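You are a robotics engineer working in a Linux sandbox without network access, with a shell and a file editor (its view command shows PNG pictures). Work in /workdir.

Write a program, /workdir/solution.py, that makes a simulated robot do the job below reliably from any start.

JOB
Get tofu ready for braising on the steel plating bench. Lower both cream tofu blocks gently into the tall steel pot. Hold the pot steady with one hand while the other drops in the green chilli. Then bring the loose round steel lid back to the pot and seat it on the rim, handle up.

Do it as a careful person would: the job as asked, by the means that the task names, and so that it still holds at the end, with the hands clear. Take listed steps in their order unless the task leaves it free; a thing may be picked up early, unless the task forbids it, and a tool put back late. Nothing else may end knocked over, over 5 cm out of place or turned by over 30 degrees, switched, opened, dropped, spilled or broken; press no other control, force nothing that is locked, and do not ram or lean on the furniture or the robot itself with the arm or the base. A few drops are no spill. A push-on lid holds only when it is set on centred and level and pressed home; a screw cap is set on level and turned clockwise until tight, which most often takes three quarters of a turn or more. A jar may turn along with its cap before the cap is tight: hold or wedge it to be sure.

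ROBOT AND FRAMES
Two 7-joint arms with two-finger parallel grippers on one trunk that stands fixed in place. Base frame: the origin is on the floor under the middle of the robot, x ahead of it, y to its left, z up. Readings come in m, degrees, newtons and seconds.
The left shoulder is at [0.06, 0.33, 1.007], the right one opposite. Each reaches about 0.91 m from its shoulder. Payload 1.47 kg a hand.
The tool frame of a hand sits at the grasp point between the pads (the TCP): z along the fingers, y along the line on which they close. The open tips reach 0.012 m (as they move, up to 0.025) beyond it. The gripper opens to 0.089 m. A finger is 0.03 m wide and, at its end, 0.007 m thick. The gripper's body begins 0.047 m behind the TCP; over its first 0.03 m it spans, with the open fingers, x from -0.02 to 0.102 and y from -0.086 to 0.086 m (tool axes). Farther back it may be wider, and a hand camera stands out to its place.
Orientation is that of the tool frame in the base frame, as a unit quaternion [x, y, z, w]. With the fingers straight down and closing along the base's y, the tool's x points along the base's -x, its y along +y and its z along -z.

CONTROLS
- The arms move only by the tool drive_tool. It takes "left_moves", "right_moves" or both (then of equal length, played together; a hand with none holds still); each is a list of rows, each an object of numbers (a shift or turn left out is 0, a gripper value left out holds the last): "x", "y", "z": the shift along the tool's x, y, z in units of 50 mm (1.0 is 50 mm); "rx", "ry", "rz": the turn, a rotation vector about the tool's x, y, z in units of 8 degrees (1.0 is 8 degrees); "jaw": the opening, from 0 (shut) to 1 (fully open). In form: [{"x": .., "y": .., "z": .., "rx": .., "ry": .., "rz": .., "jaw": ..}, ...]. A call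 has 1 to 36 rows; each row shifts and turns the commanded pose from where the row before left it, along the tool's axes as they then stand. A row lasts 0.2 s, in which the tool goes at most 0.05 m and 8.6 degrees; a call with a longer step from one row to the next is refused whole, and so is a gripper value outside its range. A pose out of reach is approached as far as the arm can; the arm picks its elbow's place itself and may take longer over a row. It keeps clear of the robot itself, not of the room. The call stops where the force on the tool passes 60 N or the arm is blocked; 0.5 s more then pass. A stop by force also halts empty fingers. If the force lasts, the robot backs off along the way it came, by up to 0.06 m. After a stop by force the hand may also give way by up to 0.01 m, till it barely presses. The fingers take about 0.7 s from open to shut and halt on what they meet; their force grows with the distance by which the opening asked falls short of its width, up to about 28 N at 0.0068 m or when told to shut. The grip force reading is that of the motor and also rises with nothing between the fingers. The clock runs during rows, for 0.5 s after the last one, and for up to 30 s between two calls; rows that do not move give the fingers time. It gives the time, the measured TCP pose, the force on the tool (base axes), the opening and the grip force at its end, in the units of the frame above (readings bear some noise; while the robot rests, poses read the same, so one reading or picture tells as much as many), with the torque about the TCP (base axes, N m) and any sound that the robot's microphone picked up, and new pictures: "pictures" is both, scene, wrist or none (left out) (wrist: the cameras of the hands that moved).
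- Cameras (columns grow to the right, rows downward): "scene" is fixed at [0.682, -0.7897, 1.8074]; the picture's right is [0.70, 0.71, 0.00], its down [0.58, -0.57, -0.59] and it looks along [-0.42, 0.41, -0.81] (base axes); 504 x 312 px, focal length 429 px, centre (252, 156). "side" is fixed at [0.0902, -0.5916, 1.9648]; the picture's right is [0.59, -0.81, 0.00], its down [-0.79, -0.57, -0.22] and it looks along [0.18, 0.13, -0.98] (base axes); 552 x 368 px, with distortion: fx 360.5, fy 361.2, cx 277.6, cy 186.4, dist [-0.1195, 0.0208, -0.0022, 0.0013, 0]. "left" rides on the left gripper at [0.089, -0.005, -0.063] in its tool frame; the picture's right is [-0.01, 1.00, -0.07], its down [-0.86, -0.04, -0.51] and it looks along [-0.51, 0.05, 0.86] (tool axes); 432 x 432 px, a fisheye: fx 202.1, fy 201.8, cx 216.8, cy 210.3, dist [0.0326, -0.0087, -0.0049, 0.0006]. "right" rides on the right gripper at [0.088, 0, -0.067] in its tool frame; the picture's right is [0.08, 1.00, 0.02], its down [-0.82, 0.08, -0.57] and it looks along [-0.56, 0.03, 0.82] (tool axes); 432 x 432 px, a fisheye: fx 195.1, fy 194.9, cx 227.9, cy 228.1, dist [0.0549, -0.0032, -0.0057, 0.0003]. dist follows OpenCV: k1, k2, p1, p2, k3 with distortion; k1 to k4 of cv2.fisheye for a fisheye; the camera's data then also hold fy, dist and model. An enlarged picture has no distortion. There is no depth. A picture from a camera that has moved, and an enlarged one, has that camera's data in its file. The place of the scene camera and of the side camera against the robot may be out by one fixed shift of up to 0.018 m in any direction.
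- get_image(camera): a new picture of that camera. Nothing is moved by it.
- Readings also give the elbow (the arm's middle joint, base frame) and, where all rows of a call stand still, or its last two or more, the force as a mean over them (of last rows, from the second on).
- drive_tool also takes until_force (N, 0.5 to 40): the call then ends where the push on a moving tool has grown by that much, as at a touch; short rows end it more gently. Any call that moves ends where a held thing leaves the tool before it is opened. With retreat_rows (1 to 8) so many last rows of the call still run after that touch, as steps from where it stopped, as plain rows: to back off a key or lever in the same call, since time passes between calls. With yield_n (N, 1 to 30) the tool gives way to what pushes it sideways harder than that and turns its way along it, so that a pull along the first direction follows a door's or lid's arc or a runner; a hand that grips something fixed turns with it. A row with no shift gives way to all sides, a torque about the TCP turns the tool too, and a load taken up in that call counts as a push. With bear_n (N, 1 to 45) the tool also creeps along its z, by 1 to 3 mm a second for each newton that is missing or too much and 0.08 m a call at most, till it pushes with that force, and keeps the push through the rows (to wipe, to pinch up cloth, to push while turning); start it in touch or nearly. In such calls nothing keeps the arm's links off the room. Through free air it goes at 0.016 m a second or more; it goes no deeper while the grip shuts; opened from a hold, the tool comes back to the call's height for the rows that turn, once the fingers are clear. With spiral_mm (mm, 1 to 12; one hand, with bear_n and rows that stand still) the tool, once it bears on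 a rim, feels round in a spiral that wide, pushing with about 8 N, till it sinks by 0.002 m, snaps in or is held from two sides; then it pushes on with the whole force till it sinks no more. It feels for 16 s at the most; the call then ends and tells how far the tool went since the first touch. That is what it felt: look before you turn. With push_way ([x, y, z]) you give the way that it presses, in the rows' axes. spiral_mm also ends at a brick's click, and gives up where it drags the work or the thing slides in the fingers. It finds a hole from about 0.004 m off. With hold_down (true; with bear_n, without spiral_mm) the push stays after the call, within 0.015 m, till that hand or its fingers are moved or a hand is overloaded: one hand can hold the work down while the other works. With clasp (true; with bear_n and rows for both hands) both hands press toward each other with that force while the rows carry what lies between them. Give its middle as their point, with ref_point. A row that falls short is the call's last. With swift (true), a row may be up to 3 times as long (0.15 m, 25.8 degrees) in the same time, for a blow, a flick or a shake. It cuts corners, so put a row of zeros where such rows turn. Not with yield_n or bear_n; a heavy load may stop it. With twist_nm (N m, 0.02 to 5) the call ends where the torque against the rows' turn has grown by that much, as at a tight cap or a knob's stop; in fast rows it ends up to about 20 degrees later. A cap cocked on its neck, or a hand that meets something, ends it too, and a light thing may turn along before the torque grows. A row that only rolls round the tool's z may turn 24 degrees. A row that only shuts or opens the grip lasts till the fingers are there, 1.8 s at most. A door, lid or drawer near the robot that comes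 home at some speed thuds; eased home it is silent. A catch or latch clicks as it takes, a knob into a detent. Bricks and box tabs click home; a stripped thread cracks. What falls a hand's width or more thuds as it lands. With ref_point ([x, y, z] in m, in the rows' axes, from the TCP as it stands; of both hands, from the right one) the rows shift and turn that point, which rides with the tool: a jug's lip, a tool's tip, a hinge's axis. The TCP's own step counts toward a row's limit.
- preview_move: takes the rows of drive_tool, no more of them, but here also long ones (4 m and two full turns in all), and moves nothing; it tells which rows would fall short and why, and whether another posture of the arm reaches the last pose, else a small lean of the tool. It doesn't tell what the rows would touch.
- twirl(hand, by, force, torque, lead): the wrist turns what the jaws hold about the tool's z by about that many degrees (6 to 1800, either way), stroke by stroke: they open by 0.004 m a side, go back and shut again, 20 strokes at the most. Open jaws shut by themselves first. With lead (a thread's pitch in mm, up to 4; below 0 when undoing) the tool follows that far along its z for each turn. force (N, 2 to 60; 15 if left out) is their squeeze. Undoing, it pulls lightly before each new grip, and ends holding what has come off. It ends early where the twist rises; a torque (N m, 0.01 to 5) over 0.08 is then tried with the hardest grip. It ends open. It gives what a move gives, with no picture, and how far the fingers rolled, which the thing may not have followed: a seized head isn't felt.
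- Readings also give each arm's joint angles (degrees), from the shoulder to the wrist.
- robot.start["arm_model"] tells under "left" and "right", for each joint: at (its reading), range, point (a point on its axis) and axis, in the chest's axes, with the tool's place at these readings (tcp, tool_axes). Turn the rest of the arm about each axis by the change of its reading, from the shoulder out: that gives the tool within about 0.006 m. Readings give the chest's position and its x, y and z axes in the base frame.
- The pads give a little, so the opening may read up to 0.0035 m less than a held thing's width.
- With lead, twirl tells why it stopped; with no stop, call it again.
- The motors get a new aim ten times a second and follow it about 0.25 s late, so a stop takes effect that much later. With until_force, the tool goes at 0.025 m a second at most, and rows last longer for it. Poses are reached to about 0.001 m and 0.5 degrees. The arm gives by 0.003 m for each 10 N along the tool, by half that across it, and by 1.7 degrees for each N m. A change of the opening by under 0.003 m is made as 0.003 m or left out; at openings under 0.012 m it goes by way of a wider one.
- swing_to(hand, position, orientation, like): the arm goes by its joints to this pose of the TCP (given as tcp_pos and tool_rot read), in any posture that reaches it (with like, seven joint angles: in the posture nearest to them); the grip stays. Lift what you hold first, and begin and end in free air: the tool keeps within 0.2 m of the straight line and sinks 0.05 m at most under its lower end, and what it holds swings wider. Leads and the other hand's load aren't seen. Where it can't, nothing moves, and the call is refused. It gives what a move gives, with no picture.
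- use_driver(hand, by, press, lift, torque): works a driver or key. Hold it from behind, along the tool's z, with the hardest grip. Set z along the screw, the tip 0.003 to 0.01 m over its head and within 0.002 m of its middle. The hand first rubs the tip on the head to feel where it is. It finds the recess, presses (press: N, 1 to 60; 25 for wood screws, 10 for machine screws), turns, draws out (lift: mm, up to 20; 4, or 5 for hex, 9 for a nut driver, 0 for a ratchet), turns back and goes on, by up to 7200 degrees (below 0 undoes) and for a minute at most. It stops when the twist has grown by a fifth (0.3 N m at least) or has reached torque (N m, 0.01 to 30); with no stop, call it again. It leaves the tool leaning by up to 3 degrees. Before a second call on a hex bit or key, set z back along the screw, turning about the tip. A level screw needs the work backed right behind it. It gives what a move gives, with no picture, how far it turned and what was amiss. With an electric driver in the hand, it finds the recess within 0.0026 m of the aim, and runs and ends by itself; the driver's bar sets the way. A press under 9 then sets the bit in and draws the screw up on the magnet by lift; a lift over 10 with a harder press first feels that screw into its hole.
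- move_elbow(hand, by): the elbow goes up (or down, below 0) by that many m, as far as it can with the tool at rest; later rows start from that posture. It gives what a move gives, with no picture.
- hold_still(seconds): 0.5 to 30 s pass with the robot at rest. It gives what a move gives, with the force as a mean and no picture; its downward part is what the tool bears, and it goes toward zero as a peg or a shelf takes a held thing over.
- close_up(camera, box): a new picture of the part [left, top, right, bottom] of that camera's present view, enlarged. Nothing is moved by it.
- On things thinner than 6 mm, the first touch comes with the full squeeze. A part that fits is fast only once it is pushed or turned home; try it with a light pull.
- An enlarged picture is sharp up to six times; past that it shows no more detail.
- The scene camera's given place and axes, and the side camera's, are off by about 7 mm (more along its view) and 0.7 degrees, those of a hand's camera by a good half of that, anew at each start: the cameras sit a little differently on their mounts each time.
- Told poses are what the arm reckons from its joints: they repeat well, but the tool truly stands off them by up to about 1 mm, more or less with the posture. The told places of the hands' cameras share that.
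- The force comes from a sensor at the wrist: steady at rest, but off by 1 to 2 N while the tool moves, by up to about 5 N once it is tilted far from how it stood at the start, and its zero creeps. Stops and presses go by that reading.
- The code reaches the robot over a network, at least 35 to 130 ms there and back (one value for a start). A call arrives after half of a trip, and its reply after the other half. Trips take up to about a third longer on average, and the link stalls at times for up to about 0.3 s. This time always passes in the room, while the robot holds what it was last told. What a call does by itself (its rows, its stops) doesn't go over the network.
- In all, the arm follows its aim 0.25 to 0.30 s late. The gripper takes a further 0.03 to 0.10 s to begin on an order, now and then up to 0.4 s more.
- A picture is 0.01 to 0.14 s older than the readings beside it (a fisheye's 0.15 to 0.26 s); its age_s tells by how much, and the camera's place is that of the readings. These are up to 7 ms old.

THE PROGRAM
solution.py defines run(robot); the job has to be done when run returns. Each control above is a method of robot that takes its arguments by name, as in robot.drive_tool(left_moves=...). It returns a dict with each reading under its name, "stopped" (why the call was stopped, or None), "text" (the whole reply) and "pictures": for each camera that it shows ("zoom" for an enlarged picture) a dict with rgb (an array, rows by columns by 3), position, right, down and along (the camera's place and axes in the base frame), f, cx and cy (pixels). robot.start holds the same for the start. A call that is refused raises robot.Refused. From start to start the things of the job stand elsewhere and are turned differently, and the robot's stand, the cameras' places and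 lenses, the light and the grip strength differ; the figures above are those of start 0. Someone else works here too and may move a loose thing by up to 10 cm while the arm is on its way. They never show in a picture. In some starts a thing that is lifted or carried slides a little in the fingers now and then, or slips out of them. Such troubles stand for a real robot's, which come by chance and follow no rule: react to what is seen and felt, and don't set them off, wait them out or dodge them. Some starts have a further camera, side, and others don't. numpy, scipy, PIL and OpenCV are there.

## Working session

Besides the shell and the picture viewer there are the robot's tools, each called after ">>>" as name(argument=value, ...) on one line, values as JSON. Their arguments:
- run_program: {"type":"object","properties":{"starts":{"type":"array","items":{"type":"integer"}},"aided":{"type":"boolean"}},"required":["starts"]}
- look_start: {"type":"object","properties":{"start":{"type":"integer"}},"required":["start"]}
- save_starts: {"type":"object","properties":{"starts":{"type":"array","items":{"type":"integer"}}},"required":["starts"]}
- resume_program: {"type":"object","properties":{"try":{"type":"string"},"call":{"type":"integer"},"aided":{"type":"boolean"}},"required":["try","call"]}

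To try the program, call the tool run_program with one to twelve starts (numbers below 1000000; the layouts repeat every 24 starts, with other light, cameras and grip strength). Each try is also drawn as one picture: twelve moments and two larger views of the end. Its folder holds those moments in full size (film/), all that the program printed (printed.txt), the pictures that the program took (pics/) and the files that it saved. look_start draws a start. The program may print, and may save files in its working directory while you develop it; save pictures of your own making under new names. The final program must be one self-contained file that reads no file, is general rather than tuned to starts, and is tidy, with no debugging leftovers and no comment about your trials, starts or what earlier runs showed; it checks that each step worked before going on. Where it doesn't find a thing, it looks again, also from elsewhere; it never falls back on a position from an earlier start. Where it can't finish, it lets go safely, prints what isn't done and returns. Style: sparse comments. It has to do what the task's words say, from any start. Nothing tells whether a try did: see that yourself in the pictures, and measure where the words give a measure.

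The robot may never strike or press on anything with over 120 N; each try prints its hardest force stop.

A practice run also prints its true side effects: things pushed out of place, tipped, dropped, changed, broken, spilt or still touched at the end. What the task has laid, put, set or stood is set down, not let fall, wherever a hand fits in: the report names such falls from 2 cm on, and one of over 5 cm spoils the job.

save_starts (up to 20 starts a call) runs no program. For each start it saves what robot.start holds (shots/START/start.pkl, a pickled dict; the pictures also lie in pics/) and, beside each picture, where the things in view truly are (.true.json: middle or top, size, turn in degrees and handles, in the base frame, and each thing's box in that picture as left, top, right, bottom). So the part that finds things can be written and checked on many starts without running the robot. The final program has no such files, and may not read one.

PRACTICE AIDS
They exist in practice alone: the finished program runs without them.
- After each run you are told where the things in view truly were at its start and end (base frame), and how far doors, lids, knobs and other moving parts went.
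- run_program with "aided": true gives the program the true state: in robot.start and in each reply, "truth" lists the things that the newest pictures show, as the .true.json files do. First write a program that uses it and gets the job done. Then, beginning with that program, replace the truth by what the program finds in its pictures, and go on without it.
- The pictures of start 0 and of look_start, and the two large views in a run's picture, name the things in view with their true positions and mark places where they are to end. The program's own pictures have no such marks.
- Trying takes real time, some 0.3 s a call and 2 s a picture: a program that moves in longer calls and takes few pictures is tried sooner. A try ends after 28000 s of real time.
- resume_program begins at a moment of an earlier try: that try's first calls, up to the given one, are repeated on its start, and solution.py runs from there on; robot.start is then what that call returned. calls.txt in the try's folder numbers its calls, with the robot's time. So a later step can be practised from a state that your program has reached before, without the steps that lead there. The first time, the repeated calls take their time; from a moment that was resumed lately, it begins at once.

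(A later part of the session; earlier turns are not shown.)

```bash
cd /workdir && cat src/50_arm.py src/60_room.py
```

```text
# ---------------------------------------------------------------- moving an arm

class Arm:
    """One arm: where it may go among the things of the room, and going there."""

    def __init__(self, room, name):
        self.room, self.name = room, name
        self.chain = Chain(room.robot.start, name)
        self.held, self.load, self.other = {}, None, None

    def read(self, key):
        return np.array(self.room.latest[f"{self.name}_{key}"], float)

    @property
    def pose(self):
        return frame(self.read("tcp_pos"), Rotation.from_quat(self.read("tool_rot")).as_matrix())

    @property
    def gap(self):
        return float(np.clip(self.read("finger_gap"), 0, 0.089))

    def take(self, *things):
        self.held = {thing: inv(self.pose) @ thing.pose for thing in things}
        self.load = carried(inv(self.pose), np.vstack([thing.body() for thing in things]))

    def leave(self):
        """Notes that what the hand held now lies below it."""
        for thing, relative in self.held.items():
            now = self.pose @ relative
            thing.foot, thing.yaw = at_height(now[:3, 3], self.room.height), azimuth(now[:3, 0])
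        self.held, self.load = {}, None

    def grips_something(self):
        return self.gap > 0.002 and self.read("finger_force") > 0.7

    def check_grip(self):
        if not self.grips_something():
            self.leave()
            raise Dropped(f"the {self.name} hand is empty")

    def shape(self, pose=None, gap=None):
        if pose is None:
            return ArmShape(self.pose, self.gap, self.chain.balls(np.radians(self.read("joint angles"))[None])[0])
        return ArmShape(pose, gap, self.chain.balls(self.chain.solve(pose[None])[0])[0])

    def obstacles(self, *skip):
        return [thing for thing in self.room.things() if thing not in skip] + [self.other.shape()]

    def hand_room(self, poses, gap, obstacles, load=None):
        """The least distance of the hand and its load from the obstacles and the bench, at each pose."""
        local = hand_points(round(gap, 3))
        points = carried(poses, local if load is None else np.vstack([local, load]))
        room = np.min([norm(points[..., :2] - self.chain.shoulder[:2]) - 0.09, norm(points[..., :2]) - 0.06], axis=0)
        for thing in obstacles:
            near = thing.distance(carried(poses, -0.08 * UP[None]))[:, 0] < (0.2 if load is None else 0.35)
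            room[near] = np.minimum(room[near], thing.distance(points[near]))
        slim = np.r_[local[:, 2] > -0.02, np.ones(points.shape[1] - len(local), bool)]
        return (np.minimum(room, points[..., 2] - self.room.height + 0.02 * slim) - 0.002 * ~slim).min(1)

    def arm_room(self, q, obstacles):
        centres = self.chain.balls(q)[:, :-4]
        room = [thing.distance(centres) for thing in obstacles] + [centres[..., 2] - self.room.height]
        return (np.min(room, axis=0) - Chain.BALLS[:-4]).min(1)

    def penalty(self, poses, gap, obstacles, lift=0.05, load=None):
        """How awkward each pose is, together with the pose that much above it."""
        def posture(some, by):
            q, miss = self.chain.solve(raised(poses[some], by))
            return (self.chain.strain(q, miss) + tight(self.arm_room(q, obstacles), 0.008, 0.04)) / 2

        return in_turn(lambda some: tight(self.hand_room(poses[some], gap, obstacles, load), 0.002, 0.02),
                       lambda some: posture(some, 0), lambda some: posture(some, lift))(np.arange(len(poses)))

    def route(self, goal, gap, obstacles, step):
        """Poses, one for each row, that lead up, across and down to goal."""
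        start, centre = self.pose, at_height(self.chain.shoulder, 0)
        a, b = start[:3, 3] - centre, goal[:3, 3] - centre
        change = Rotation.from_matrix(goal[:3, :3] @ start[:3, :3].T).as_quat()
        short = wrap(2 * np.arctan2(change[2], change[3]), 2 * np.pi)
        ends = self.hand_room(np.stack([start, goal]), gap, obstacles, self.load) - 0.003
        tops = max(a[2], b[2]) + np.arange(0, 0.33, 0.04)
        shapes = [(0, 1, 0.02), (0.2, 1, 0.02), (0, 0.8, 0.02), (0.3, 0.7, 0.015), (0, 1, 0.008), (0.4, 0.6, 0.008)]
        for (first, last, margin), top, spin in itertools.product(shapes, tops, [short, short - np.copysign(2 * np.pi, short)]):
            lean = rotvec(start[:3, :3].T @ turn(-spin * UP) @ goal[:3, :3])
            share, z, need = [], [], []
            for s0, s1, z0, z1, room in [(0, first, a[2], top, ends[0]), (first, last, top, top, margin),
                                         (last, 1, top, b[2], ends[1])]:
                n = int(np.ceil(max(np.hypot((s1 - s0) * 1.1 * norm((b - a)[:2]), z1 - z0) / step,
                                    (s1 - s0) * np.degrees(np.hypot(spin, norm(lean))) / 7.5)))
                share, z = np.r_[share, np.linspace(s0, s1, n + 1)[1:]], np.r_[z, np.linspace(z0, z1, n + 1)[1:]]
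                need += [min(room, margin)] * n
            radius = norm(a[:2]) + share * (norm(b[:2]) - norm(a[:2]))
            way = heading(azimuth(a) + share * wrap(azimuth(b) - azimuth(a)))
            path = frame(centre + radius[:, None] * way + np.outer(z, UP),
                         turn(np.outer(share * spin, UP)) @ start[:3, :3] @ turn(np.outer(share, lean)))
            if (self.hand_room(path, gap, obstacles, self.load) < need).any():
                continue
            q = self.chain.track(np.radians(self.read("joint angles")), path)
            if q is not None and self.arm_room(q, obstacles).min() > 0:
                return path
        return None

    def follow(self, path, gap=None, **options):
        """Drives through the poses; True if a touch ended it."""
        rows, last = [], self.pose
        for pose in path:
            step = inv(last) @ pose
            twist = rotvec(step[:3, :3])
            n = int(max(norm(step[:3, 3]) / 0.049, np.degrees(norm(twist)) / 8.4)) + 1
            for i in range(n):
                values = np.r_[step[:3, 3] @ turn(twist * i / n) / 0.05, np.degrees(twist) / 8] / n
                rows.append(dict(zip(("x", "y", "z", "rx", "ry", "rz"), values.tolist())))
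            last = pose
        if gap is not None:
            rows[0]["jaw"] = gap / 0.089
        for first in range(0, len(rows), 36):
            stopped = self.room.call("drive_tool", **{f"{self.name}_moves": rows[first:first + 36]}, **options)["stopped"]
            if stopped and "left the tool" in stopped:
                self.leave()
                raise Dropped(f"the {self.name} hand lost what it held")
            if stopped and "as was asked" not in stopped:
                raise Trouble(stopped)
            if stopped:
                return True
        return False

    def miss(self, goal):
        step = inv(self.pose) @ goal
        return norm(step[:3, 3]) + 0.1 * norm(rotvec(step[:3, :3]))

    def move(self, goal, step=0.03, **options):
        """Goes straight to goal; True if a touch ended it."""
        start = self.pose
        twist = rotvec(start[:3, :3].T @ goal[:3, :3])
        shift = goal[:3, 3] - start[:3, 3]
        share = np.linspace(0, 1, int(max(norm(shift), 0.2 * norm(twist)) / step) + 2)[1:, None]
        touched = self.follow(frame(start[:3, 3] + share * shift, start[:3, :3] @ turn(share * twist)), **options)
        if not touched and self.miss(goal) > 0.015:
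            raise Trouble(f"the {self.name} arm fell short")
        return touched

    def feel(self, goal, force):
        """Creeps toward goal; True if something pushes back before it gets there."""
        rest = self.read("ft_force")
        for _ in range(5):
            if not self.move(goal, 0.004, until_force=force):
                return False
            if norm(self.read("ft_force") - rest) > 0.6 * force:
                break
        return True

    def jaw(self, gap):
        self.room.call("drive_tool", **{f"{self.name}_moves": [{"jaw": gap / 0.089}]})

    def swing(self, goal):
        """Goes by the joints into the posture with the elbow up; only for free air."""
        like = np.degrees(self.chain.solve(goal[None])[0][0])
        try:
            self.room.call("swing_to", hand=self.name, position=goal[:3, 3].tolist(), like=like.tolist(),
                           orientation=Rotation.from_matrix(goal[:3, :3]).as_quat().tolist())
        except self.room.robot.Refused:
            return False
        return self.miss(goal) < 0.01

    def travel(self, goal, gap=None, skip=(), step=None):
        step = step or (0.045 if self.load is None else 0.025)
        if self.miss(goal) < 0.002:
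            self.follow([goal], gap)
            return
        for attempt in range(2):
            path = self.route(goal, max(self.gap, gap or 0), self.obstacles(*skip), step)
            if path is not None:
                self.follow(path, gap)
                if self.miss(goal) < 0.008:
                    return
            if attempt == 0:
                self.unwind(goal)
        raise Trouble(f"the {self.name} arm found no way")

    def high_poses(self, near):
        """Poses in free air above near, the most alike first."""
        inward, upright = choices(np.arange(0, 0.3, 0.04), [0, 0.5, 1])
        way = unit(at_height(near[:3, 3] - self.chain.shoulder, 0))
        poses = frame(at_height(near[:3, 3], self.room.height + 0.36) - np.outer(inward, way),
                      turn(np.outer(upright, np.cross(near[:3, 2], -UP))) @ near[:3, :3])
        found = ranked(5 * inward + upright / 2, lambda some: self.penalty(poses[some], self.gap, self.obstacles(), 0))
        return [poses[k] for _, k in found]

    def unwind(self, toward):
        """Rises into free air and takes an easy posture there, above toward."""
        here = self.pose
        top = self.room.height + 0.36
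        if here[2, 3] < top - 0.03:
            lifts = raised(here, np.arange(0.02, top - here[2, 3], 0.02)[:, None])
            self.follow([*lifts[self.chain.solve(lifts)[1] < 0.001], *self.high_poses(here)[:1]] or lifts)
        if self.pose[2, 3] > top - 0.08:
            any(self.swing(pose) for pose in self.high_poses(toward)[:3])

    def park(self):
        side = self.chain.outward
        goal = frame(self.chain.shoulder + [0.27, 0, 0.24], pointing_down(10 * side))
        if self.miss(goal) > 0.01 and not (self.pose[2, 3] > self.room.height + 0.33 and self.swing(goal)):
            self.travel(goal)


# ---------------------------------------------------------------- keeping track of the room

class Room:
    """What the robot knows of the bench and the things on it. The near hand's camera does the looking."""

    def __init__(self, robot):
        self.robot, self.latest = robot, robot.start
        self.near, self.far = Arm(self, "right"), Arm(self, "left")
        self.near.other, self.far.other = self.far, self.near
        self.mount = np.zeros(6)
        self.height = self.bench = self.pot = self.lid = self.chilli = self.tongs = None
        self.blocks = []

    def call(self, control, **arguments):
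        self.latest = {**self.latest, **getattr(self.robot, control)(**arguments)}
        return self.latest

    def things(self):
        return [thing for thing in (self.bench, self.pot, self.lid, self.chilli, self.tongs, *self.blocks)
                if thing and thing not in self.near.held]

    def snap(self, target, half):
        """The whole picture, and an enlarged one of what lies within half of target."""
        arm = self.near
        self.call("hold_still", seconds=0.5)
        wide = View(self.call("get_image", camera=arm.name)["pictures"][arm.name], arm.pose, arm.gap, arm.load)
        size = len(wide.rgb)
        reach = int(min(wide.f[0] * np.arctan2(half, norm(target - wide.position)), 0.34 * size))
        u, v = np.clip(wide.project(target), reach, size - reach).astype(int).tolist()
        zoom = self.call("close_up", camera=arm.name, box=[u - reach, v - reach, u + reach, v + reach])["pictures"]["zoom"]
        return [wide.correct(self.mount), View(zoom, arm.pose, arm.gap, arm.load).correct(self.mount)]

    def lookouts(self, target, above, yaw, tilt):
        """Poses from which the camera looks down on target, the best first."""
        arm = self.near
        outward = azimuth(target - arm.chain.shoulder)
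        yaws, tilts, back = choices(outward + np.arange(-150, 151, 15), [0, 15, 30, 45], np.arange(0, 0.33, 0.03))
        R = pointing_down(yaws, tilts)
        eyes = at_height(target, self.height + above) - np.outer(back, heading(outward))
        poses = frame(eyes - R @ [0.088, 0, -0.065], R)
        sight = np.einsum("ni,nij->nj", unit(target - eyes), R)
        cost = 12 * back + np.abs(wrap(yaws - yaw)) / 120 + np.abs(tilts - tilt) / 40
        cost[(sight[:, 0] < -0.55) | (sight[:, 0] > 0.15) | (np.abs(sight[:, 1]) > 0.5)] = np.inf
        obstacles = arm.obstacles()
        found = ranked(cost, in_turn(
            lambda some: tight(arm.hand_room(poses[some], arm.gap, obstacles, arm.load), 0.025, 0.04),
            lambda some: arm.penalty(poses[some], arm.gap, obstacles, 0, arm.load)))
        return (poses[k] for _, k in found)

    def look(self, target, above=0.32, half=0.16, yaw=None):
        arm = self.near
        yaw = azimuth(arm.pose[:3, 1]) + 90 if yaw is None else yaw
        for pose in self.lookouts(target, above, yaw, 15):
            if arm.load is None and abs(arm.read("joint angles")[2]) > 50:
                arm.unwind(pose)
            arm.travel(pose)
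            return self.snap(target, half)
        raise Trouble("there is no place to look from")

    def survey(self):
        """Finds the pot in the first pictures, then looks along the bench on both sides of it."""
        hands = {arm.name: arm.pose for arm in (self.near, self.far)}
        guesses = pot_guesses([View(picture, hands.get(name)) for name, picture in self.robot.start["pictures"].items()])
        safe = min(pose[2, 3] for pose in hands.values()) - 0.42
        for guess in guesses[:4]:
            self.near, self.far = sorted((self.near, self.far), key=lambda arm: norm(arm.chain.shoulder - guess.foot))
            self.height = max(guess.foot[2], min(safe, guess.foot[2] + 0.04))
            self.far.park()
            views = self.sweep(guess.foot)
            found = [pair for z in np.arange(-0.075, 0.08, 0.015)
                     for pair in find(Pot(), views[::2], guess.foot + z * UP, 0.2, count=1, rise=0.006)]
            pot, score = max(found, key=lambda pair: pair[1])
            if score > 0.25:
                self.pot, self.height = pot, pot.foot[2]
                return self.take_stock(views)
        raise Trouble("the pot is nowhere to be seen")

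    def sweep(self, centre):
        views = []
        for along, yaw, tilt in [(-0.3, 20, 30), (-0.15, 100, 0), (0, -110, 30), (0.15, -30, 0), (0.3, 70, 15)]:
            target = at_height(centre - self.near.chain.outward * along * heading(azimuth(centre) + 90), self.height)
            poses = self.lookouts(target, 0.46, azimuth(target - self.near.chain.shoulder) + yaw, tilt)
            if any(self.near.swing(pose) for pose in itertools.islice(poses, 4)):
                views += self.snap(target, 0.36)
        self.mount = calibrate(views)
        return [view.correct(self.mount) for view in views]

    def take_stock(self, views):
        """Finds every thing, checks each from close by, and measures the bench."""
        close = {self.pot: self.locate(self.pot)}
        tongs, score = find(Tongs(), views, self.pot.foot, 0.62, self.pot, 2)[0]
        self.tongs = tongs if score > Tongs.SURE else None
        self.blocks = self.seek(Block(), 2, views, close)
        self.chilli, = self.seek(Chilli(), 1, views, close)
        self.lid, = self.seek(Lid(), 1, views, close)
        views += [view for pair in close.values() for view in pair]
        self.mount = calibrate(views)
        views = [view.correct(self.mount) for view in views]
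        small = [thing for thing in (self.chilli, self.tongs, *self.blocks) if thing]
        self.bench = Bench(views, self.pot, self.lid, small)
        self.touch_bench()
        for thing in (self.pot, self.lid, *small):
            thing.foot = at_height(thing.foot, self.height)
            its_views, cover = close.get(thing, views)[1:], None if thing is self.pot else self.pot
            sized = fit(thing, its_views, cover, grow=0.02)[0]
            vars(thing).update(vars(sized if abs(sized.scale - 1) > 0.025 else fit(thing, its_views, cover)[0]))

    def seek(self, kind, count, views, close):
        """So many things of a kind; close gets the pictures that bore each out."""
        found, tried = [], []
        for _ in range(count + 5):
            seen = views + [view for pair in close.values() for view in pair]
            fresh = [thing for thing, _ in find(kind, seen, self.pot.foot, 0.6, self.pot, 5)
                     if all(norm(thing.foot - foot) > 0.04 for foot in tried)]
            if not fresh:
                break
            tried.append(fresh[0].foot)
            pair = self.look(fresh[0].foot, yaw=azimuth(fresh[0].foot - self.near.chain.shoulder) + 50 * (-1)**len(close))
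            for thing, score in find(kind, pair[1:], fresh[0].foot, 0.13, self.pot):
                if score > kind.SURE and all(norm(thing.foot - other.foot) > 0.035 for other in found):
                    found.append(thing)
                    tried.append(thing.foot)
                    close[thing] = pair
                    break
            else:
                views += pair
            if len(found) == count:
                return found
        raise Trouble(f"a {kind.NAME} is nowhere to be seen")

    def spots(self, centre, half, room, skip=()):
        """Places on the bench with that much free room around them."""
        spots = level_grid(at_height(centre, self.height), half, 0.025).reshape(-1, 3)
        spots = spots[self.free(spots, skip) >= room]
        return spots[np.argsort(norm(spots - centre))]

    def free(self, points, skip=()):
        loose = [thing.distance(points) for thing in self.things() if thing is not self.bench and thing not in skip]
        return np.min([self.bench.room(points), *loose], axis=0)

    def touch_bench(self):
        arm = self.near
        centre = (self.pot.foot + self.blocks[0].foot + self.blocks[1].foot) / 3
        spots = self.spots(centre, 0.35, 0.04)
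        k, yaw = choices(np.arange(len(spots)), np.arange(0, 360, 30))
        poses = frame(spots[k] + tip_reach(0.02) * UP, pointing_down(yaw))
        cost = 4 * norm(spots[k] - centre) + tight(self.free(spots[k]), 0.04, 0.07)
        for _, best in ranked(cost, lambda some: arm.penalty(poses[some], 0.02, arm.obstacles())):
            arm.travel(raised(poses[best], 0.05), 0.02)
            arm.move(raised(poses[best], 0.015))
            touched = arm.feel(raised(poses[best], -0.015), 4)
            height = arm.pose[2, 3] - tip_reach(0.02)
            arm.move(raised(poses[best], 0.05))
            if touched and abs(height - self.height) < 0.01:
                self.height = height
            return

    def locate(self, thing, yaw=None):
        """Looks at a thing afresh and notes where it is now. Gives the pictures that showed it."""
        is_pot = thing is self.pot
        outward = azimuth(thing.foot - self.near.chain.shoulder)
        half = 0.13
        for way in (yaw, outward + 60, outward - 60, outward, outward + 110):
            target = thing.rim if is_pot else thing.foot
            views = self.look(target, 0.44 if is_pot or half > 0.2 else 0.32, half + 0.04, way)
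            before = thing.foot
            if not self.spot(thing, views[1:], half):
                half = min(half + 0.12, 0.4)
            elif norm(thing.foot - before) < 0.04 and half < 0.2:
                self.glance(views[0], thing)
                return views
            else:
                half = 0.13
        raise Lost(f"the {thing.NAME} is nowhere to be seen")

    def spot(self, thing, views, half):
        """Moves a thing to where the pictures show it; False if they don't."""
        twins = [block for block in self.blocks if block is not thing] if isinstance(thing, Block) else []
        for found, score in find(thing, views, thing.foot, half, None if thing is self.pot else self.pot, 2):
            if score > thing.SURE and all(norm(found.foot - twin.foot) > 0.03 for twin in twins):
                vars(thing).update(vars(found))
                return True
        return False

    def glance(self, view, *known):
        """Notices other things that are plainly no longer where they were."""
        for thing in self.things():
            cover = None if thing is self.pot else self.pot
            if thing in known or thing is self.bench or norm((thing.foot - view.position)[:2]) > 0.33:
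                continue
            if view.sees(thing.place(thing.outline()[:, :3]), cover).mean() > 0.7:
                if fit(thing, [view], cover, shift=0.002)[1] < 0.7 * thing.SURE:
                    self.spot(thing, [view], 0.13)
```

```bash
cd /workdir && cat src/70_grips.py src/72_tongs.py src/74_tofu.py src/90_run.py
```

```text
# ---------------------------------------------------------------- picking and placing

@dataclass
class Grip:
    cost: float
    pose: np.ndarray
    width: float
    opening: float


def fingertips(tips, R, width):
    return frame(tips - tip_reach(width) * R[..., 2], R)


def low_tips(tilt, roll=0.0, opening=0.0):
    """The height of the fingertips' middle at which their lowest corner just clears the bench."""
    return 0.003 + 0.016 * np.abs(np.sin(np.radians(tilt))) + (opening / 2 + 0.007) * np.abs(np.sin(np.radians(roll)))


def grips(arm, thing, poses, cost, width, slacks=(0.014, 0.007)):
    """The grips that fit, the best first. The poses are in the thing's frame."""
    poses, obstacles = thing.pose @ poses, arm.obstacles(thing)

    def with_slack(slack):
        found = ranked(cost + 80 * (slacks[0] - slack), lambda some: arm.penalty(poses[some], width + slack, obstacles))
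        return (Grip(total, poses[k], width, width + slack) for total, k in found)

    return heapq.merge(*map(with_slack, slacks), key=lambda grip: grip.cost)


def first(options, what):
    for option in options:
        return option
    raise Trouble(f"there is no room to {what}")


def pick(room, thing, grip, gap=0.0):
    """Takes hold of a thing, after a last look that it is still there."""
    arm = room.near
    arm.travel(raised(grip.pose, 0.06), grip.opening)
    seen, score = fit(thing, room.snap(grip.pose[:3, 3], 0.09)[1:], room.pot, shift=0.002)
    if score < 0.6 * thing.SURE or norm(seen.foot - thing.foot) > 0.008:
        raise Trouble(f"the {thing.NAME} has moved")
    arm.move(raised(grip.pose, 0.035))
    if arm.feel(grip.pose, 4) and arm.miss(grip.pose) > 0.005:
        arm.move(raised(grip.pose, 0.06))
        raise Trouble(f"the fingers met something above the {thing.NAME}")
    arm.jaw(gap)
    if not arm.grips_something():
        let_go(arm, grip.opening)
        raise Trouble(f"the fingers missed the {thing.NAME}")
    arm.take(thing)


def lift(arm):
    arm.move(raised(arm.pose, 0.045), 0.012)
    arm.check_grip()


def let_go(arm, opening, rise=0.06):
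    arm.leave()
    arm.jaw(opening)
    arm.move(raised(arm.pose, rise), 0.02)


def set_down(arm, pose, opening, force):
    arm.travel(raised(pose, 0.04))
    arm.check_grip()
    arm.move(raised(pose, 0.02))
    arm.feel(raised(pose, -0.008), force)
    let_go(arm, opening)


# ---------------------------------------------------------------- a block that is caught on the tongs

def skewer(tongs, block):
    """Of the arm that lies deepest in the block: how deep, its side, and where along it the block begins."""
    x = np.arange(0.05, Tongs.LENGTH, 0.002)
    depths = {side: -block.distance(tongs.place(Tongs.arm(x, side))) for side in (1, -1)}
    side = max(depths, key=lambda s: depths[s].max())
    deepest = depths[side].max()
    return deepest, side, x[np.argmax(depths[side] > min(deepest, 0) - 0.002)]


def tongs_grips(room, side, entry):
    x, tilt = choices(np.arange(0.095, min(entry - 0.02, 0.2), 0.006), [0, 10, 20, 30, 40])
    R = pointing_down(azimuth(Tongs.arm(0, side) - Tongs.arm(1, side)), tilt)
    poses = fingertips(Tongs.arm(x, side) * [1, 1, 0] + np.outer(low_tips(tilt), UP), R, 0.004)
    return grips(room.near, room.tongs, poses, 10 * np.abs(x - 0.155) + np.abs(tilt - 10) / 40, 0.004, (0.018, 0.010))


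def nudge_tongs(room, block):
    """Swings the tongs' tips a little away from a block that only touches them."""
    tongs, arm = room.tongs, room.near
    _, side, entry = skewer(tongs, block)
    away = np.sign(Tongs.arm(entry, side)[1] - tongs.local(block.foot)[1])
    grip = first(tongs_grips(room, side, entry), "take the tongs")
    swung = tongs.pose @ frame(R=turn(away * 0.12 * UP)) @ inv(tongs.pose) @ grip.pose
    pick(room, tongs, grip)
    arm.move(raised(swung, 0.002), 0.004)
    let_go(arm, grip.opening)


def hinge_grips():
    """Poses in the tongs' frame that clamp both arms from the side, just ahead of the hinge."""
    way, up = choices([-90, -75, -60, -45, 45, 60, 75, 90], [1, -1])
    z, y = heading(way), np.outer(up, UP)
    return fingertips([0.042, 0, Tongs.MIDDLE] + 0.02 * z, np.stack([np.cross(y, z), y, z], -1), 0.015)


def plan_strip(room, block, grip, side):
    """Where to hold the tongs, tips down over a free place, so that both hands can work on them.

    Gives the cost, the near hand's pose there and past the tip, and the far hand's pose.
    """
    near, far, tongs = room.near, room.far, room.tongs
    hold = inv(tongs.pose) @ grip.pose
    tip, along = Tongs.arm(Tongs.LENGTH, side), unit(Tongs.arm(1, side) - Tongs.arm(0, side))
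    past = frame(along * (Tongs.LENGTH + 0.02 - hold[0, 3])) @ hold
    load = tongs.local(np.vstack([tongs.body(), block.body()]))
    clamps = hinge_grips()
    apart = ArmShape(hold, 0.02, []).distance(carried(clamps, hand_points(0.04))).min(1)
    clamps, crowding = clamps[apart > 0.002], tight(apart[apart > 0.002], 0.002, 0.02)

    pitched = frame(R=turn(np.outer(np.radians([16, 22]), [0, 1, 0]))) @ frame(-tip)
    pitched[:, 2, 3] += np.maximum(0.024, 0.003 - carried(pitched, load)[..., 2].min(1))
    spots = room.spots(block.foot, 0.35, 0.04, [block, tongs])
    k, yaw, pitch = choices(np.arange(len(spots)), tongs.yaw + np.arange(-120, 121, 15), [0, 1])
    poses = frame(spots[k], turn(np.outer(np.radians(yaw), UP))) @ pitched[pitch]
    ends = poses @ past
    ends[:, 2, 3] += np.maximum(room.height + 0.004 - carried(ends, hand_points(0.01)[:60])[..., 2].min(1), 0)
    landing = room.free(spots[k] + 0.065 * heading(yaw), [block])
    stretch = norm(poses[:, :3, 3] - far.chain.shoulder)
    cost = (tight(landing, 0.05, 0.08) + tight(0.9 - stretch, 0, 0.25) + norm(spots[k] - block.foot)
            + np.abs(yaw - tongs.yaw) / 300 + 0.1 * pitch + 0.7 * (room.bench.room(spots[k] - 0.17 * heading(yaw)) == 0))
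    fixed = [thing for thing in room.things() if thing not in (block, tongs)]

    def clamp_costs(some, obstacles):
        options = (poses[some, None] @ clamps).reshape(-1, 4, 4)
        reach = norm(options[:, :3, 3] - 0.247 * options[:, :3, 2] - far.chain.shoulder)
        costs = in_turn(lambda i: np.where(reach[i] < 0.7, 0, np.inf),
                        lambda i: far.penalty(options[i], 0.04, obstacles, 0.02))(np.arange(len(options)))
        return costs.reshape(len(some), -1) + crowding

    found = ranked(cost, in_turn(lambda some: near.penalty(ends[some], 0.03, fixed),
                                 lambda some: near.penalty(poses[some] @ hold, 0.03, fixed, load=carried(inv(hold), load)),
                                 lambda some: clamp_costs(some, fixed).min(1, initial=np.inf)), 60)
    plans = []
    for total, best in itertools.islice(found, 12):
        shapes = [near.shape(poses[best] @ hold, 0.02), near.shape(ends[best], 0.02)]
        costs = clamp_costs([best], fixed + shapes)[0]
        if np.isfinite(costs.min()):
            plans.append((total + costs.min(), poses[best] @ hold, ends[best], poses[best] @ clamps[costs.argmin()]))
        if len(plans) == 3:
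            break
    return min(plans, key=lambda plan: plan[0], default=None)


def strip(room, block, home):
    """Slides a block off the tongs' arm while the other hand holds the hinge, and puts the tongs back."""
    near, far, tongs = room.near, room.far, room.tongs
    _, side, entry = skewer(tongs, block)
    plans = ((grip, plan_strip(room, block, grip, side)) for grip in itertools.islice(tongs_grips(room, side, entry), 3))
    grip, (_, hold, end, clamp) = first(((grip, plan) for grip, plan in plans if plan), "free the block from the tongs")
    back = home @ inv(tongs.pose) @ grip.pose

    pick(room, tongs, grip)
    near.take(tongs, block)
    lift(near)
    near.travel(raised(hold, 0.035), step=0.015)
    near.move(hold, 0.006)
    near.check_grip()
    far.travel(clamp @ frame(-0.06 * UP), 0.045)
    far.feel(clamp, 5)
    far.jaw(0.0)
    if far.grips_something():
        near.jaw(0.010)
        near.move(end, 0.004, until_force=40)
        block.foot = at_height(end[:3, 3] - 0.04 * end[:3, 0], room.height)
        near.jaw(0.03)
        near.move(raised(near.pose, 0.05), 0.01)
        near.move(raised(hold, 0.04))
        near.feel(hold, 4)
        near.jaw(0.0)
    far.jaw(0.045)
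    far.move(clamp @ frame(-0.07 * UP))
    far.park()
    del near.held[block]
    set_down(near, back, grip.opening, 3)


# ---------------------------------------------------------------- the tofu

SQUEEZE = 0.004
POT_TILT, POT_OFFSET = 10, 0.022


def tipping_grips(block):
    """Slanted grips on a flat block's width, from which it can be turned onto its end."""
    yaw, tilt, ahead = choices([0, 180], [50, 45, 55, 40, -30, -22], [0.002, -0.007, 0.011])
    tips = (np.sign(tilt) * ahead)[:, None] * heading(yaw) + np.outer(low_tips(tilt), UP)
    width = block.size[1] * block.scale
    return fingertips(tips, pointing_down(yaw, tilt), width), 30 * np.abs(ahead - 0.002) + 0.4 * (tilt < 0), width


def plain_grips(block, lengthwise):
    yaw, tilt, roll, ahead = choices([90 * lengthwise, 180 + 90 * lengthwise], [0, 15, 30, -15], [0, 10, -10],
                                     [0, 0.01, -0.01, 0.02, -0.02])
    width = block.size[0 if lengthwise else 1] * block.scale
    tips = ahead[:, None] * heading(yaw) + np.outer(low_tips(tilt, roll, width + 0.014), UP)
    cost = 40 * np.abs(ahead) + np.abs(tilt) / 100 + np.abs(roll) / 15 + 0.2 * lengthwise
    return fingertips(tips, pointing_down(yaw, tilt, roll), width), cost, width


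def top_grips(block):
    """Grips on the top of an upright block's thin sides."""
    yaw = np.array([0, 180])
    width = block.size[1] * block.scale
    tips = -0.006 * (block.size == Block.ON_END) * heading(yaw) + (block.size[2] * block.scale - 0.019) * UP
    return fingertips(tips, pointing_down(yaw, POT_TILT), width), np.zeros(2), width


def plan_place(room, block, grip, size):
    """The best place to put the block down in that attitude, such that its next grip fits there."""
    arm, obstacles = room.near, room.near.obstacles(block)
    hold = inv(block.pose) @ grip.pose
    if size != block.size:
        upright = turn(np.pi / 2 * UP) @ turn([0, np.copysign(np.pi / 2, hold[0, 2]), 0])
        hold = frame(size[2] * block.scale / 2 * UP, upright) @ frame(-block.size[2] * block.scale / 2 * UP) @ hold
    after = replace(block, size=size)
    nexts, next_costs, width = tipping_grips(after) if size == Block.FLAT else top_grips(after)
    nexts = nexts[next_costs == 0][::2] if size == Block.FLAT else nexts
    spots = room.spots(block.foot, 0.35, 0.05, [block])
    k, yaw = choices(np.arange(len(spots)), np.arange(0, 360, 15))
    stands = frame(spots[k], turn(np.outer(np.radians(yaw), UP)))
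    poses = stands @ hold
    cost = (2 * norm(spots[k] - block.foot) + tight(room.free(spots[k], [block]), 0.05, 0.08)
            + np.abs(wrap(azimuth(poses[:, :3, 1]) - azimuth(grip.pose[:3, 1]))) / 300)
    found = ranked(cost, in_turn(
        lambda some: arm.penalty(poses[some], grip.opening, obstacles),
        lambda some: np.min([arm.penalty(stands[some] @ pose, width + 0.014, obstacles) for pose in nexts], axis=0)))
    for total, best in found:
        return grip.cost + total, grip, poses[best], replace(after, foot=spots[k[best]], yaw=yaw[best])
    return None


def rearrange(room, block, reluctance):
    """Stands a flat block on its end or, where the hand has no room for that, moves it to a better place."""
    arm, plans = room.near, []
    flat = block.size == Block.FLAT
    if flat:
        for grip in itertools.islice(grips(arm, block, *tipping_grips(block)), 4):
            plans += filter(None, [plan_place(room, block, grip, Block.ON_END)])
            if plans and plans[-1][0] < grip.cost + 1:
                break
    if not plans or min(plan[0] for plan in plans) > reluctance:
        families = [plain_grips(block, False), plain_grips(block, True)]
        options = heapq.merge(*[grips(arm, block, *family) for family in families], key=lambda grip: grip.cost)
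        moves = filter(None, (plan_place(room, block, grip, block.size) for grip in itertools.islice(options, 3)))
        plans += [(cost + reluctance - 1, *rest) for cost, *rest in itertools.islice(moves, 1)]
    _, grip, pose, after = first(sorted(plans, key=lambda plan: plan[0]), "take the tofu")
    pick(room, block, grip, grip.width - SQUEEZE)
    lift(arm)
    set_down(arm, pose, grip.opening, 1.5)
    vars(block).update(vars(after))


def hover_over_pot(room, plan, height):
    """Brings the load to the planned pose, that far over the rim, looking until the pot is surely below."""
    arm, pot = room.near, room.pot
    for _ in range(4):
        pose, before = plan(), pot.foot
        hover = raised(pose, pot.rim[2] + height - carried(pose, arm.load)[:, 2].min())
        arm.travel(hover)
        arm.check_grip()
        if not room.spot(pot, room.snap(pot.rim, 0.2), 0.13):
            room.locate(pot)
        elif norm(pot.foot - before) < 0.012:
            arm.move(frame(pot.foot - before) @ hover)
            return frame(pot.foot - before) @ pose
    raise Trouble("the pot can't be placed")


def lower(room, block, taken):
    """Lowers an upright block onto the pot's floor, away from the places already taken."""
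    arm, pot = room.near, room.pot
    grip = first(grips(arm, block, *top_grips(block)), "take the tofu")
    pick(room, block, grip, grip.width - SQUEEZE)
    lift(arm)
    blocked = []

    def plan():
        yaw = np.arange(0, 360, 10)
        poses = frame(pot.rim + POT_OFFSET * heading(yaw), pointing_down(yaw, POT_TILT))
        poses[:, 2, 3] += pot.foot[2] + Pot.FLOOR - carried(poses[0], arm.load)[:, 2].min()
        cost = arm.penalty(poses, arm.gap, arm.obstacles(pot), 0.2)
        for place in taken:
            cost = cost + tight(np.abs(wrap(yaw - azimuth(place) - pot.yaw)), 110, 200)
        for way in blocked:
            cost = cost + (np.abs(wrap(yaw - way)) < 15)
        return poses[np.argmin(cost if taken else cost + np.minimum(np.roll(cost, 18), 2))]

    for attempt in range(3):
        pose = hover_over_pot(room, plan, 0.025)
        hover = arm.pose
        arm.feel(raised(pose, -0.008), 1.5)
        arm.check_grip()
        if arm.pose[2, 3] < pose[2, 3] + 0.018 or attempt == 2:
            break
        blocked.append(azimuth(pose[:3, 0]))
        arm.move(hover, 0.02)
    if arm.pose[2, 3] > pot.rim[2] - 0.02:
        raise Trouble("the tofu doesn't go into the pot")
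    let_go(arm, grip.width + 0.004, pot.rim[2] + 0.06 - arm.pose[2, 3])


def tofu_into_pot(room):
    taken = []
    home = room.tongs.pose if room.tongs else None
    while room.blocks:
        block = max(room.blocks, key=lambda b: room.tongs.distance(b.middle) if room.tongs else 0)
        nudged, moves = False, 0
        for _ in range(12):
            try:
                views = room.locate(block)
                if room.tongs:
                    room.spot(room.tongs, views, 0.06)
                depth = skewer(room.tongs, block)[0] if room.tongs else -1
                if depth > -0.005:
                    if depth < 0.005 and not nudged:
                        nudge_tongs(room, block)
                        nudged = True
                    else:
                        strip(room, block, home)
                elif block.size == Block.FLAT:
                    rearrange(room, block, 2.0 + moves)
                    moves += 1
                else:
                    lower(room, block, taken)
                    taken.append(room.pot.local(block.foot))
                    room.blocks.remove(block)
                    break
            except Trouble as trouble:
                print("trouble:", trouble)
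                raise
        else:
            raise Trouble("a tofu block isn't in the pot")


def run(robot):
    room = Room(robot)
    room.survey()
    tofu_into_pot(room)
```

```bash
cd /workdir && cat dev/hooks.py dev/x_strip.py dev/build.sh dev/strip.sh dev/m.sh dev/mock.py
```

```text
# ---- dev hooks
import pickle, sys, time, traceback
LOG = open("log.txt", "w", buffering=1)
REC = dict(follows=[], snaps=[])
def log(*a): print(*a, file=LOG)
np.set_printoptions(precision=4, suppress=True, linewidth=200)
def _wrap(owner, name, before=None, after=None):
    f = owner[name] if isinstance(owner, dict) else getattr(owner, name)
    def g(*a, **k):
        x = before(*a, **k) if before else None
        r = f(*a, **k)
        if after: after(r, x, *a, **k)
        return r
    if isinstance(owner, dict): owner[name] = g
    else: setattr(owner, name, g)
def _where(): return '/'.join(f.name for f in traceback.extract_stack()[:-2] if len(f.name) > 1 and f.name[0] not in '_<' and f.name != 'follow').split('run/')[-1].split('/', 1)[-1]
N = [0]
def _call(r, x, room, control, **k):
    N[0] += 1; REC['room'] = room
    h = k.get('hand') or ('left' if 'left_moves' in k else 'right' if 'right_moves' in k else None)
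    if 'truth' in r and control == 'get_image':
        log('   truth', [(t['name'].split()[-1], t['centre'], t.get('top_z') or t.get('yaw')) for t in r['truth'] if t['name'] in ('tofu block', 'soup pot', 'tongs', 'chilli', 'pot lid')])
    if h:
        log('%d %.0fs %s %s%s F%s g%.1f/%.1f q%s %s' % (N[0], r['clock'], _where(), h[0], [round(v, 4) for v in r[h + '_tcp_pos']], r[h + '_ft_force'], 1000 * r[h + '_finger_gap'], r[h + '_finger_force'],
            [int(v) for v in r[h + '_joint angles']], (r['stopped'] or '').split('): ')[-1].split(';')[0].replace('the force on the tool changed by as much as was asked', 'TOUCH')))
_wrap(Room, 'call', None, _call)
_wrap(Arm, 'follow', lambda s, *a, **k: s.read('joint angles'), lambda r, q, s, path, *a, **k: r or REC['follows'].append((s.name, q, np.array(path), s.read('joint angles'))))
def _snap(r, x, room, *a):
    log('   snap', len(REC['snaps']), _where())
    REC['snaps'].append(dict(where=_where(), tool=room.near.pose, gap=room.near.gap, load=room.near.load, mount=room.mount, height=room.height, truth=room.latest.get('truth'),
        things=[(type(t).__name__, dict(vars(t))) for t in room.things() + list(room.near.held) if isinstance(t, Thing)],
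        pics=[dict(rgb=v.rgb, model=v.model, dist=v.dist, f=v.f[0], fy=v.f[1], cx=v.c[0] + .5, cy=v.c[1] + .5, position=v.told[0], right=v.told[1][:, 0], down=v.told[1][:, 1], along=v.told[1][:, 2]) for v in r]))
_wrap(Room, 'snap', None, _snap)
def _s(t, s): return '%s y%.0f%s =%.2f' % (t.foot, t.yaw, ' h%.0f' % (1000 * t.size[2]) if isinstance(t, Block) else '', s)
_wrap(globals(), 'find', None, lambda r, x, t, *a, **k: 'rise' in k or log('   find', t.NAME, ' | '.join(_s(*p) for p in r[:3])))
_wrap(globals(), 'fit', None, lambda r, x, t, *a, **k: _where().split('/')[-1] in ('find', 'pot_guesses', 'glance') or log('   fit', t.NAME, _s(*r), 'd', (1000 * (r[0].foot - t.foot)).round(1), 's%.3f' % r[0].scale))
_wrap(globals(), 'calibrate', None, lambda r, *a: log('   mount', (r * [1000, 1000, 1000, 57, 57, 57]).round(2)))
_wrap(globals(), 'skewer', None, lambda r, *a: log('   skewer', np.array(r)))
_wrap(Arm, 'route', None, lambda r, *a: r is None and log('   NOROUTE'))
_run = run
def run(robot):
    try:
        _run(robot)
    except BaseException:
        log(traceback.format_exc()[-900:]); print(traceback.format_exc().splitlines()[-1])
    finally:
        room = REC.pop('room', None); REC['start'] = {k: v for k, v in robot.start.items() if k != 'pictures'}
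        if room and room.bench: REC['bench'] = {k: v.astype('f4') if isinstance(v, np.ndarray) else v for k, v in vars(room.bench).items()}
        pickle.dump(REC, open('rec.pkl', 'wb')); log('cpu', time.process_time())

def strip(room, block, home):
    near, far, tongs = room.near, room.far, room.tongs
    _, side, entry = skewer(tongs, block)
    plans = ((grip, plan_strip(room, block, grip, side)) for grip in itertools.islice(tongs_grips(room, side, entry), 3))
    grip, (_, hold, end, clamp) = first(((grip, plan) for grip, plan in plans if plan), "free the block from the tongs")
    back = home @ inv(tongs.pose) @ grip.pose
    P = []
    def shot(target, half=0.09):
        v = View(room.robot.start['pictures']['scene']); c = v.project(target); r = v.f[0] * half / norm(target - v.position)
        c = np.clip(c, r, np.array(v.rgb.shape[1::-1]) - r)
        im = room.robot.close_up(camera='scene', box=[int(c[0] - r), int(c[1] - r), int(c[0] + r), int(c[1] + r)])['pictures']['zoom']['rgb']
        P.append(cv2.resize(im, (230, 230))); cv2.imwrite('strip.png', np.hstack((P + [P[0] * 0] * 7)[:7])[..., ::-1])
    pick(room, tongs, grip)
    near.take(tongs, block)
    lift(near)
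    near.travel(raised(hold, 0.035), step=0.015)
    near.move(hold, 0.006)
    near.check_grip()
    far.travel(clamp @ frame(-0.06 * UP), 0.045)
    far.feel(clamp, 5)
    far.jaw(0.0)
    shot(hold[:3, 3], 0.2)
    if far.grips_something():
        near.jaw(0.009)
        n = int(norm(end[:3, 3] - hold[:3, 3]) / 0.01); F = []
        for i in range(1, n + 1):
            t = near.move(hold + (end - hold) * i / n, 0.003, until_force=40)
            F.append('%.0f' % (near.read('ft_force') @ unit(hold[:3, 3] - end[:3, 3])))
            if i in (n - 5, n - 2, n) or t: shot(end[:3, 3])
            if t: break
        print('F', ' '.join(F))
        block.foot = at_height(end[:3, 3] - 0.04 * end[:3, 0], room.height)
        near.jaw(0.03)
        near.move(raised(near.pose, 0.05), 0.01)
        shot(end[:3, 3])
        near.move(raised(hold, 0.04))
        near.feel(hold, 4)
        near.jaw(0.0)
        shot(hold[:3, 3], 0.2)
    far.jaw(0.045)
    far.move(clamp @ frame(-0.07 * UP))
    far.park()
    del near.held[block]
    set_down(near, back, grip.opening, 3)
    shot(back[:3, 3], 0.2)
cd /workdir; cat src/*.py > solution.py
for f in "$@"; do cat dev/$f.py >> solution.py; done
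python3 -m py_compile solution.py
cd /workdir; python3 -c "
import cv2,numpy as np,glob
cv2.imwrite('v/a.png',np.vstack([cv2.imread(f) for f in sorted(glob.glob('runs/$1_*/strip.png'))]))"
for f in runs/$1_*; do echo == $f; sed 's/move right//; s/err.* F/F/; s/ q .*//; s/; the commanded.*//' $f/log.txt | tail -n +${2:-5}; done
cd /workdir/dev; k=$1; shift; A=(); B=(); i=0; for n in "$@"; do if (( i++ % 2 )); then B+=($n); else A+=($n); fi; done
python3 mock.py $k ${A[@]} > /tmp/a.txt 2>&1 & python3 mock.py $k ${B[@]} > /tmp/b.txt 2>&1; wait; cat /tmp/a.txt /tmp/b.txt | grep -v "^trouble" | sort -s -n -k1,1
import os; os.environ['OMP_NUM_THREADS']=os.environ['OPENBLAS_NUM_THREADS']='1'
import common
from common import *
import traceback
class Mock:
    class Refused(Exception): pass
    def __init__(s,start):
        s.start=start; s.st=dict(start); s.ch={h:Chain(start,h) for h in('left','right')}; s.rows=0
    def pose(s,h): return frame(s.st[h+'_tcp_pos'],Rotation.from_quat(s.st[h+'_tool_rot']).as_matrix())
    def set(s,h,T):
        q,m=s.ch[h].solve(T[None])
        if m[0]>0.003: say('!UNREACH %s %.3f'%(h,m[0]))
        s.st[h+'_tcp_pos']=T[:3,3]; s.st[h+'_tool_rot']=Rotation.from_matrix(T[:3,:3]).as_quat(); s.st[h+'_joint angles']=np.degrees(q[0])
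    def drive_tool(s,left_moves=None,right_moves=None,**k):
        h='left' if left_moves else 'right'; T=s.pose(h)
        for r in left_moves or right_moves:
            g=lambda *a:np.array([r.get(x,0.) for x in a]); s.rows+=1
            assert norm(g('x','y','z'))<=1 and norm(g('rx','ry','rz'))*8<=8.6
            T=T@frame(g('x','y','z')*.05,turn(np.radians(8*g('rx','ry','rz'))))
            if 'jaw' in r: s.st[h+'_finger_gap']=max(r['jaw']*.089,0.008); s.st[h+'_finger_force']=4
        s.set(h,T); return dict(s.st,stopped=None)
    def swing_to(s,hand,position,orientation,like):
        say('sw'); s.set(hand,frame(position,Rotation.from_quat(orientation).as_matrix())); return s.st
    def hold_still(s,seconds): return s.st
OUT=[]
def say(x): OUT.append(x)
def world(n):
    w=pickle.load(open(f'/workdir/cache/world{n%24}.pkl','rb')); room=Room(Mock(w['start']))
    room.pot,room.lid,room.chilli,room.tongs=Pot(**w['pot']),Lid(**w['lid']),Chilli(**w['chilli']),Tongs(**w['tongs'])
    room.blocks=[Block(**b) for b in w['blocks'][:2]]; room.bench=Bench.__new__(Bench); vars(room.bench).update(w['bench']); room.height=room.bench.height
    for t in room.things()[1:]: t.foot=at_height(t.foot,room.height)
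    room.near,room.far=sorted((room.near,room.far),key=lambda a:norm(a.chain.shoulder-room.pot.foot))
    if n>=24:
        rng=np.random.default_rng(n); t=[room.pot,room.chilli,room.lid,min(room.blocks,key=lambda b:norm(b.foot-room.pot.foot))][(n//24-1)%4]; f=t.foot
        for _ in range(100):
            t.foot=f+rng.uniform(.05,.1)*heading(rng.uniform(0,360))
            if room.free(t.body()*[1,1,0]+room.height*UP,[t]).min()>0.008 or (t is room.pot and room.free(t.foot[None],[t])[0]>0.09): break
        else: t.foot=f
        say('%s%s'%(t.NAME,(t.foot-f)[:2].round(2)))
    room.far.park(); room.near.swing(next(room.lookouts(room.pot.foot,0.46,0,15))); del OUT[-2:]
    return room
Room.snap=lambda s,*a:[None,None]
Room.spot=lambda s,*a,**k:True
Room.glance=lambda s,*a:None
common.fit=lambda t,*a,**k:(t,9)
def trace(name,show=lambda a,r:''):
    if not hasattr(common,name): return
    f=getattr(common,name)
    def g(*a,**k):
        t=time.time(); r=f(*a,**k); say(name.replace('plan_','')[:5]+show(a,r)+('[%ds]'%(time.time()-t) if time.time()-t>6 else '')); return r
    setattr(common,name,g)
trace('plan_strip',lambda a,r:'(none)' if r is None else '(%.1f %s y%d t%d)'%(r[0],r[1][:2,3].round(2),azimuth(r[1][:3,0]),np.degrees(np.arcsin(r[1][2,0]))))
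trace('plan_place',lambda a,r:('F' if a[3]==Block.FLAT else 'E')+('-' if r is None else '%.1f'%r[0]))
trace('nudge_tongs'); trace('lower'); trace('plan_hold',lambda a,r:'-' if r is None else '%.1f'%r[0]); trace('slide_pot')
_p=common.pick
def p(room,thing,grip,*a,**k): say('<%s %.1f>'%(thing.NAME[:3],grip.cost)); return _p(room,thing,grip,*a,**k)
common.pick=p
_r=Arm.route
def r(s,goal,gap,obs,step):
    path=_r(s,goal,gap,obs,step)
    if path is None:
        P=np.stack([s.pose,goal]); q,m=s.chain.solve(P)
        say('\n  NOROUTE %s->%s q%s miss%s hand%s arm%s\n'%(P[0,:3,3].round(2),P[1,:3,3].round(2),np.degrees(q).astype(int).tolist(),m.round(3),s.hand_room(P,gap,obs,s.load).round(3),s.arm_room(q,obs).round(3)))
    return path
Arm.route=r
if __name__=='__main__':
    for n in map(int,sys.argv[2:]):
        OUT.clear(); room=world(n); t=time.time()
        try:
            if 't' in sys.argv[1]: common.tofu_into_pot(room)
            room.blocks=[]
            if 'c' in sys.argv[1]: common.chilli_into_pot(room)
            room.chilli=None
            if 'l' in sys.argv[1]: common.lid_onto_pot(room)
        except Trouble as e: say('FAIL %s @%s'%(e,[f.name+':%d'%f.lineno for f in traceback.extract_tb(e.__traceback__) if len(f.name)>1][2:]))
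        print(n,' '.join(OUT),'| %ds %drows'%(time.time()-t,room.robot.rows),flush=True)
```

```bash
cd /workdir && bash dev/build.sh hooks x_strip && wc -l solution.py
```

```text
1634 solution.py
```

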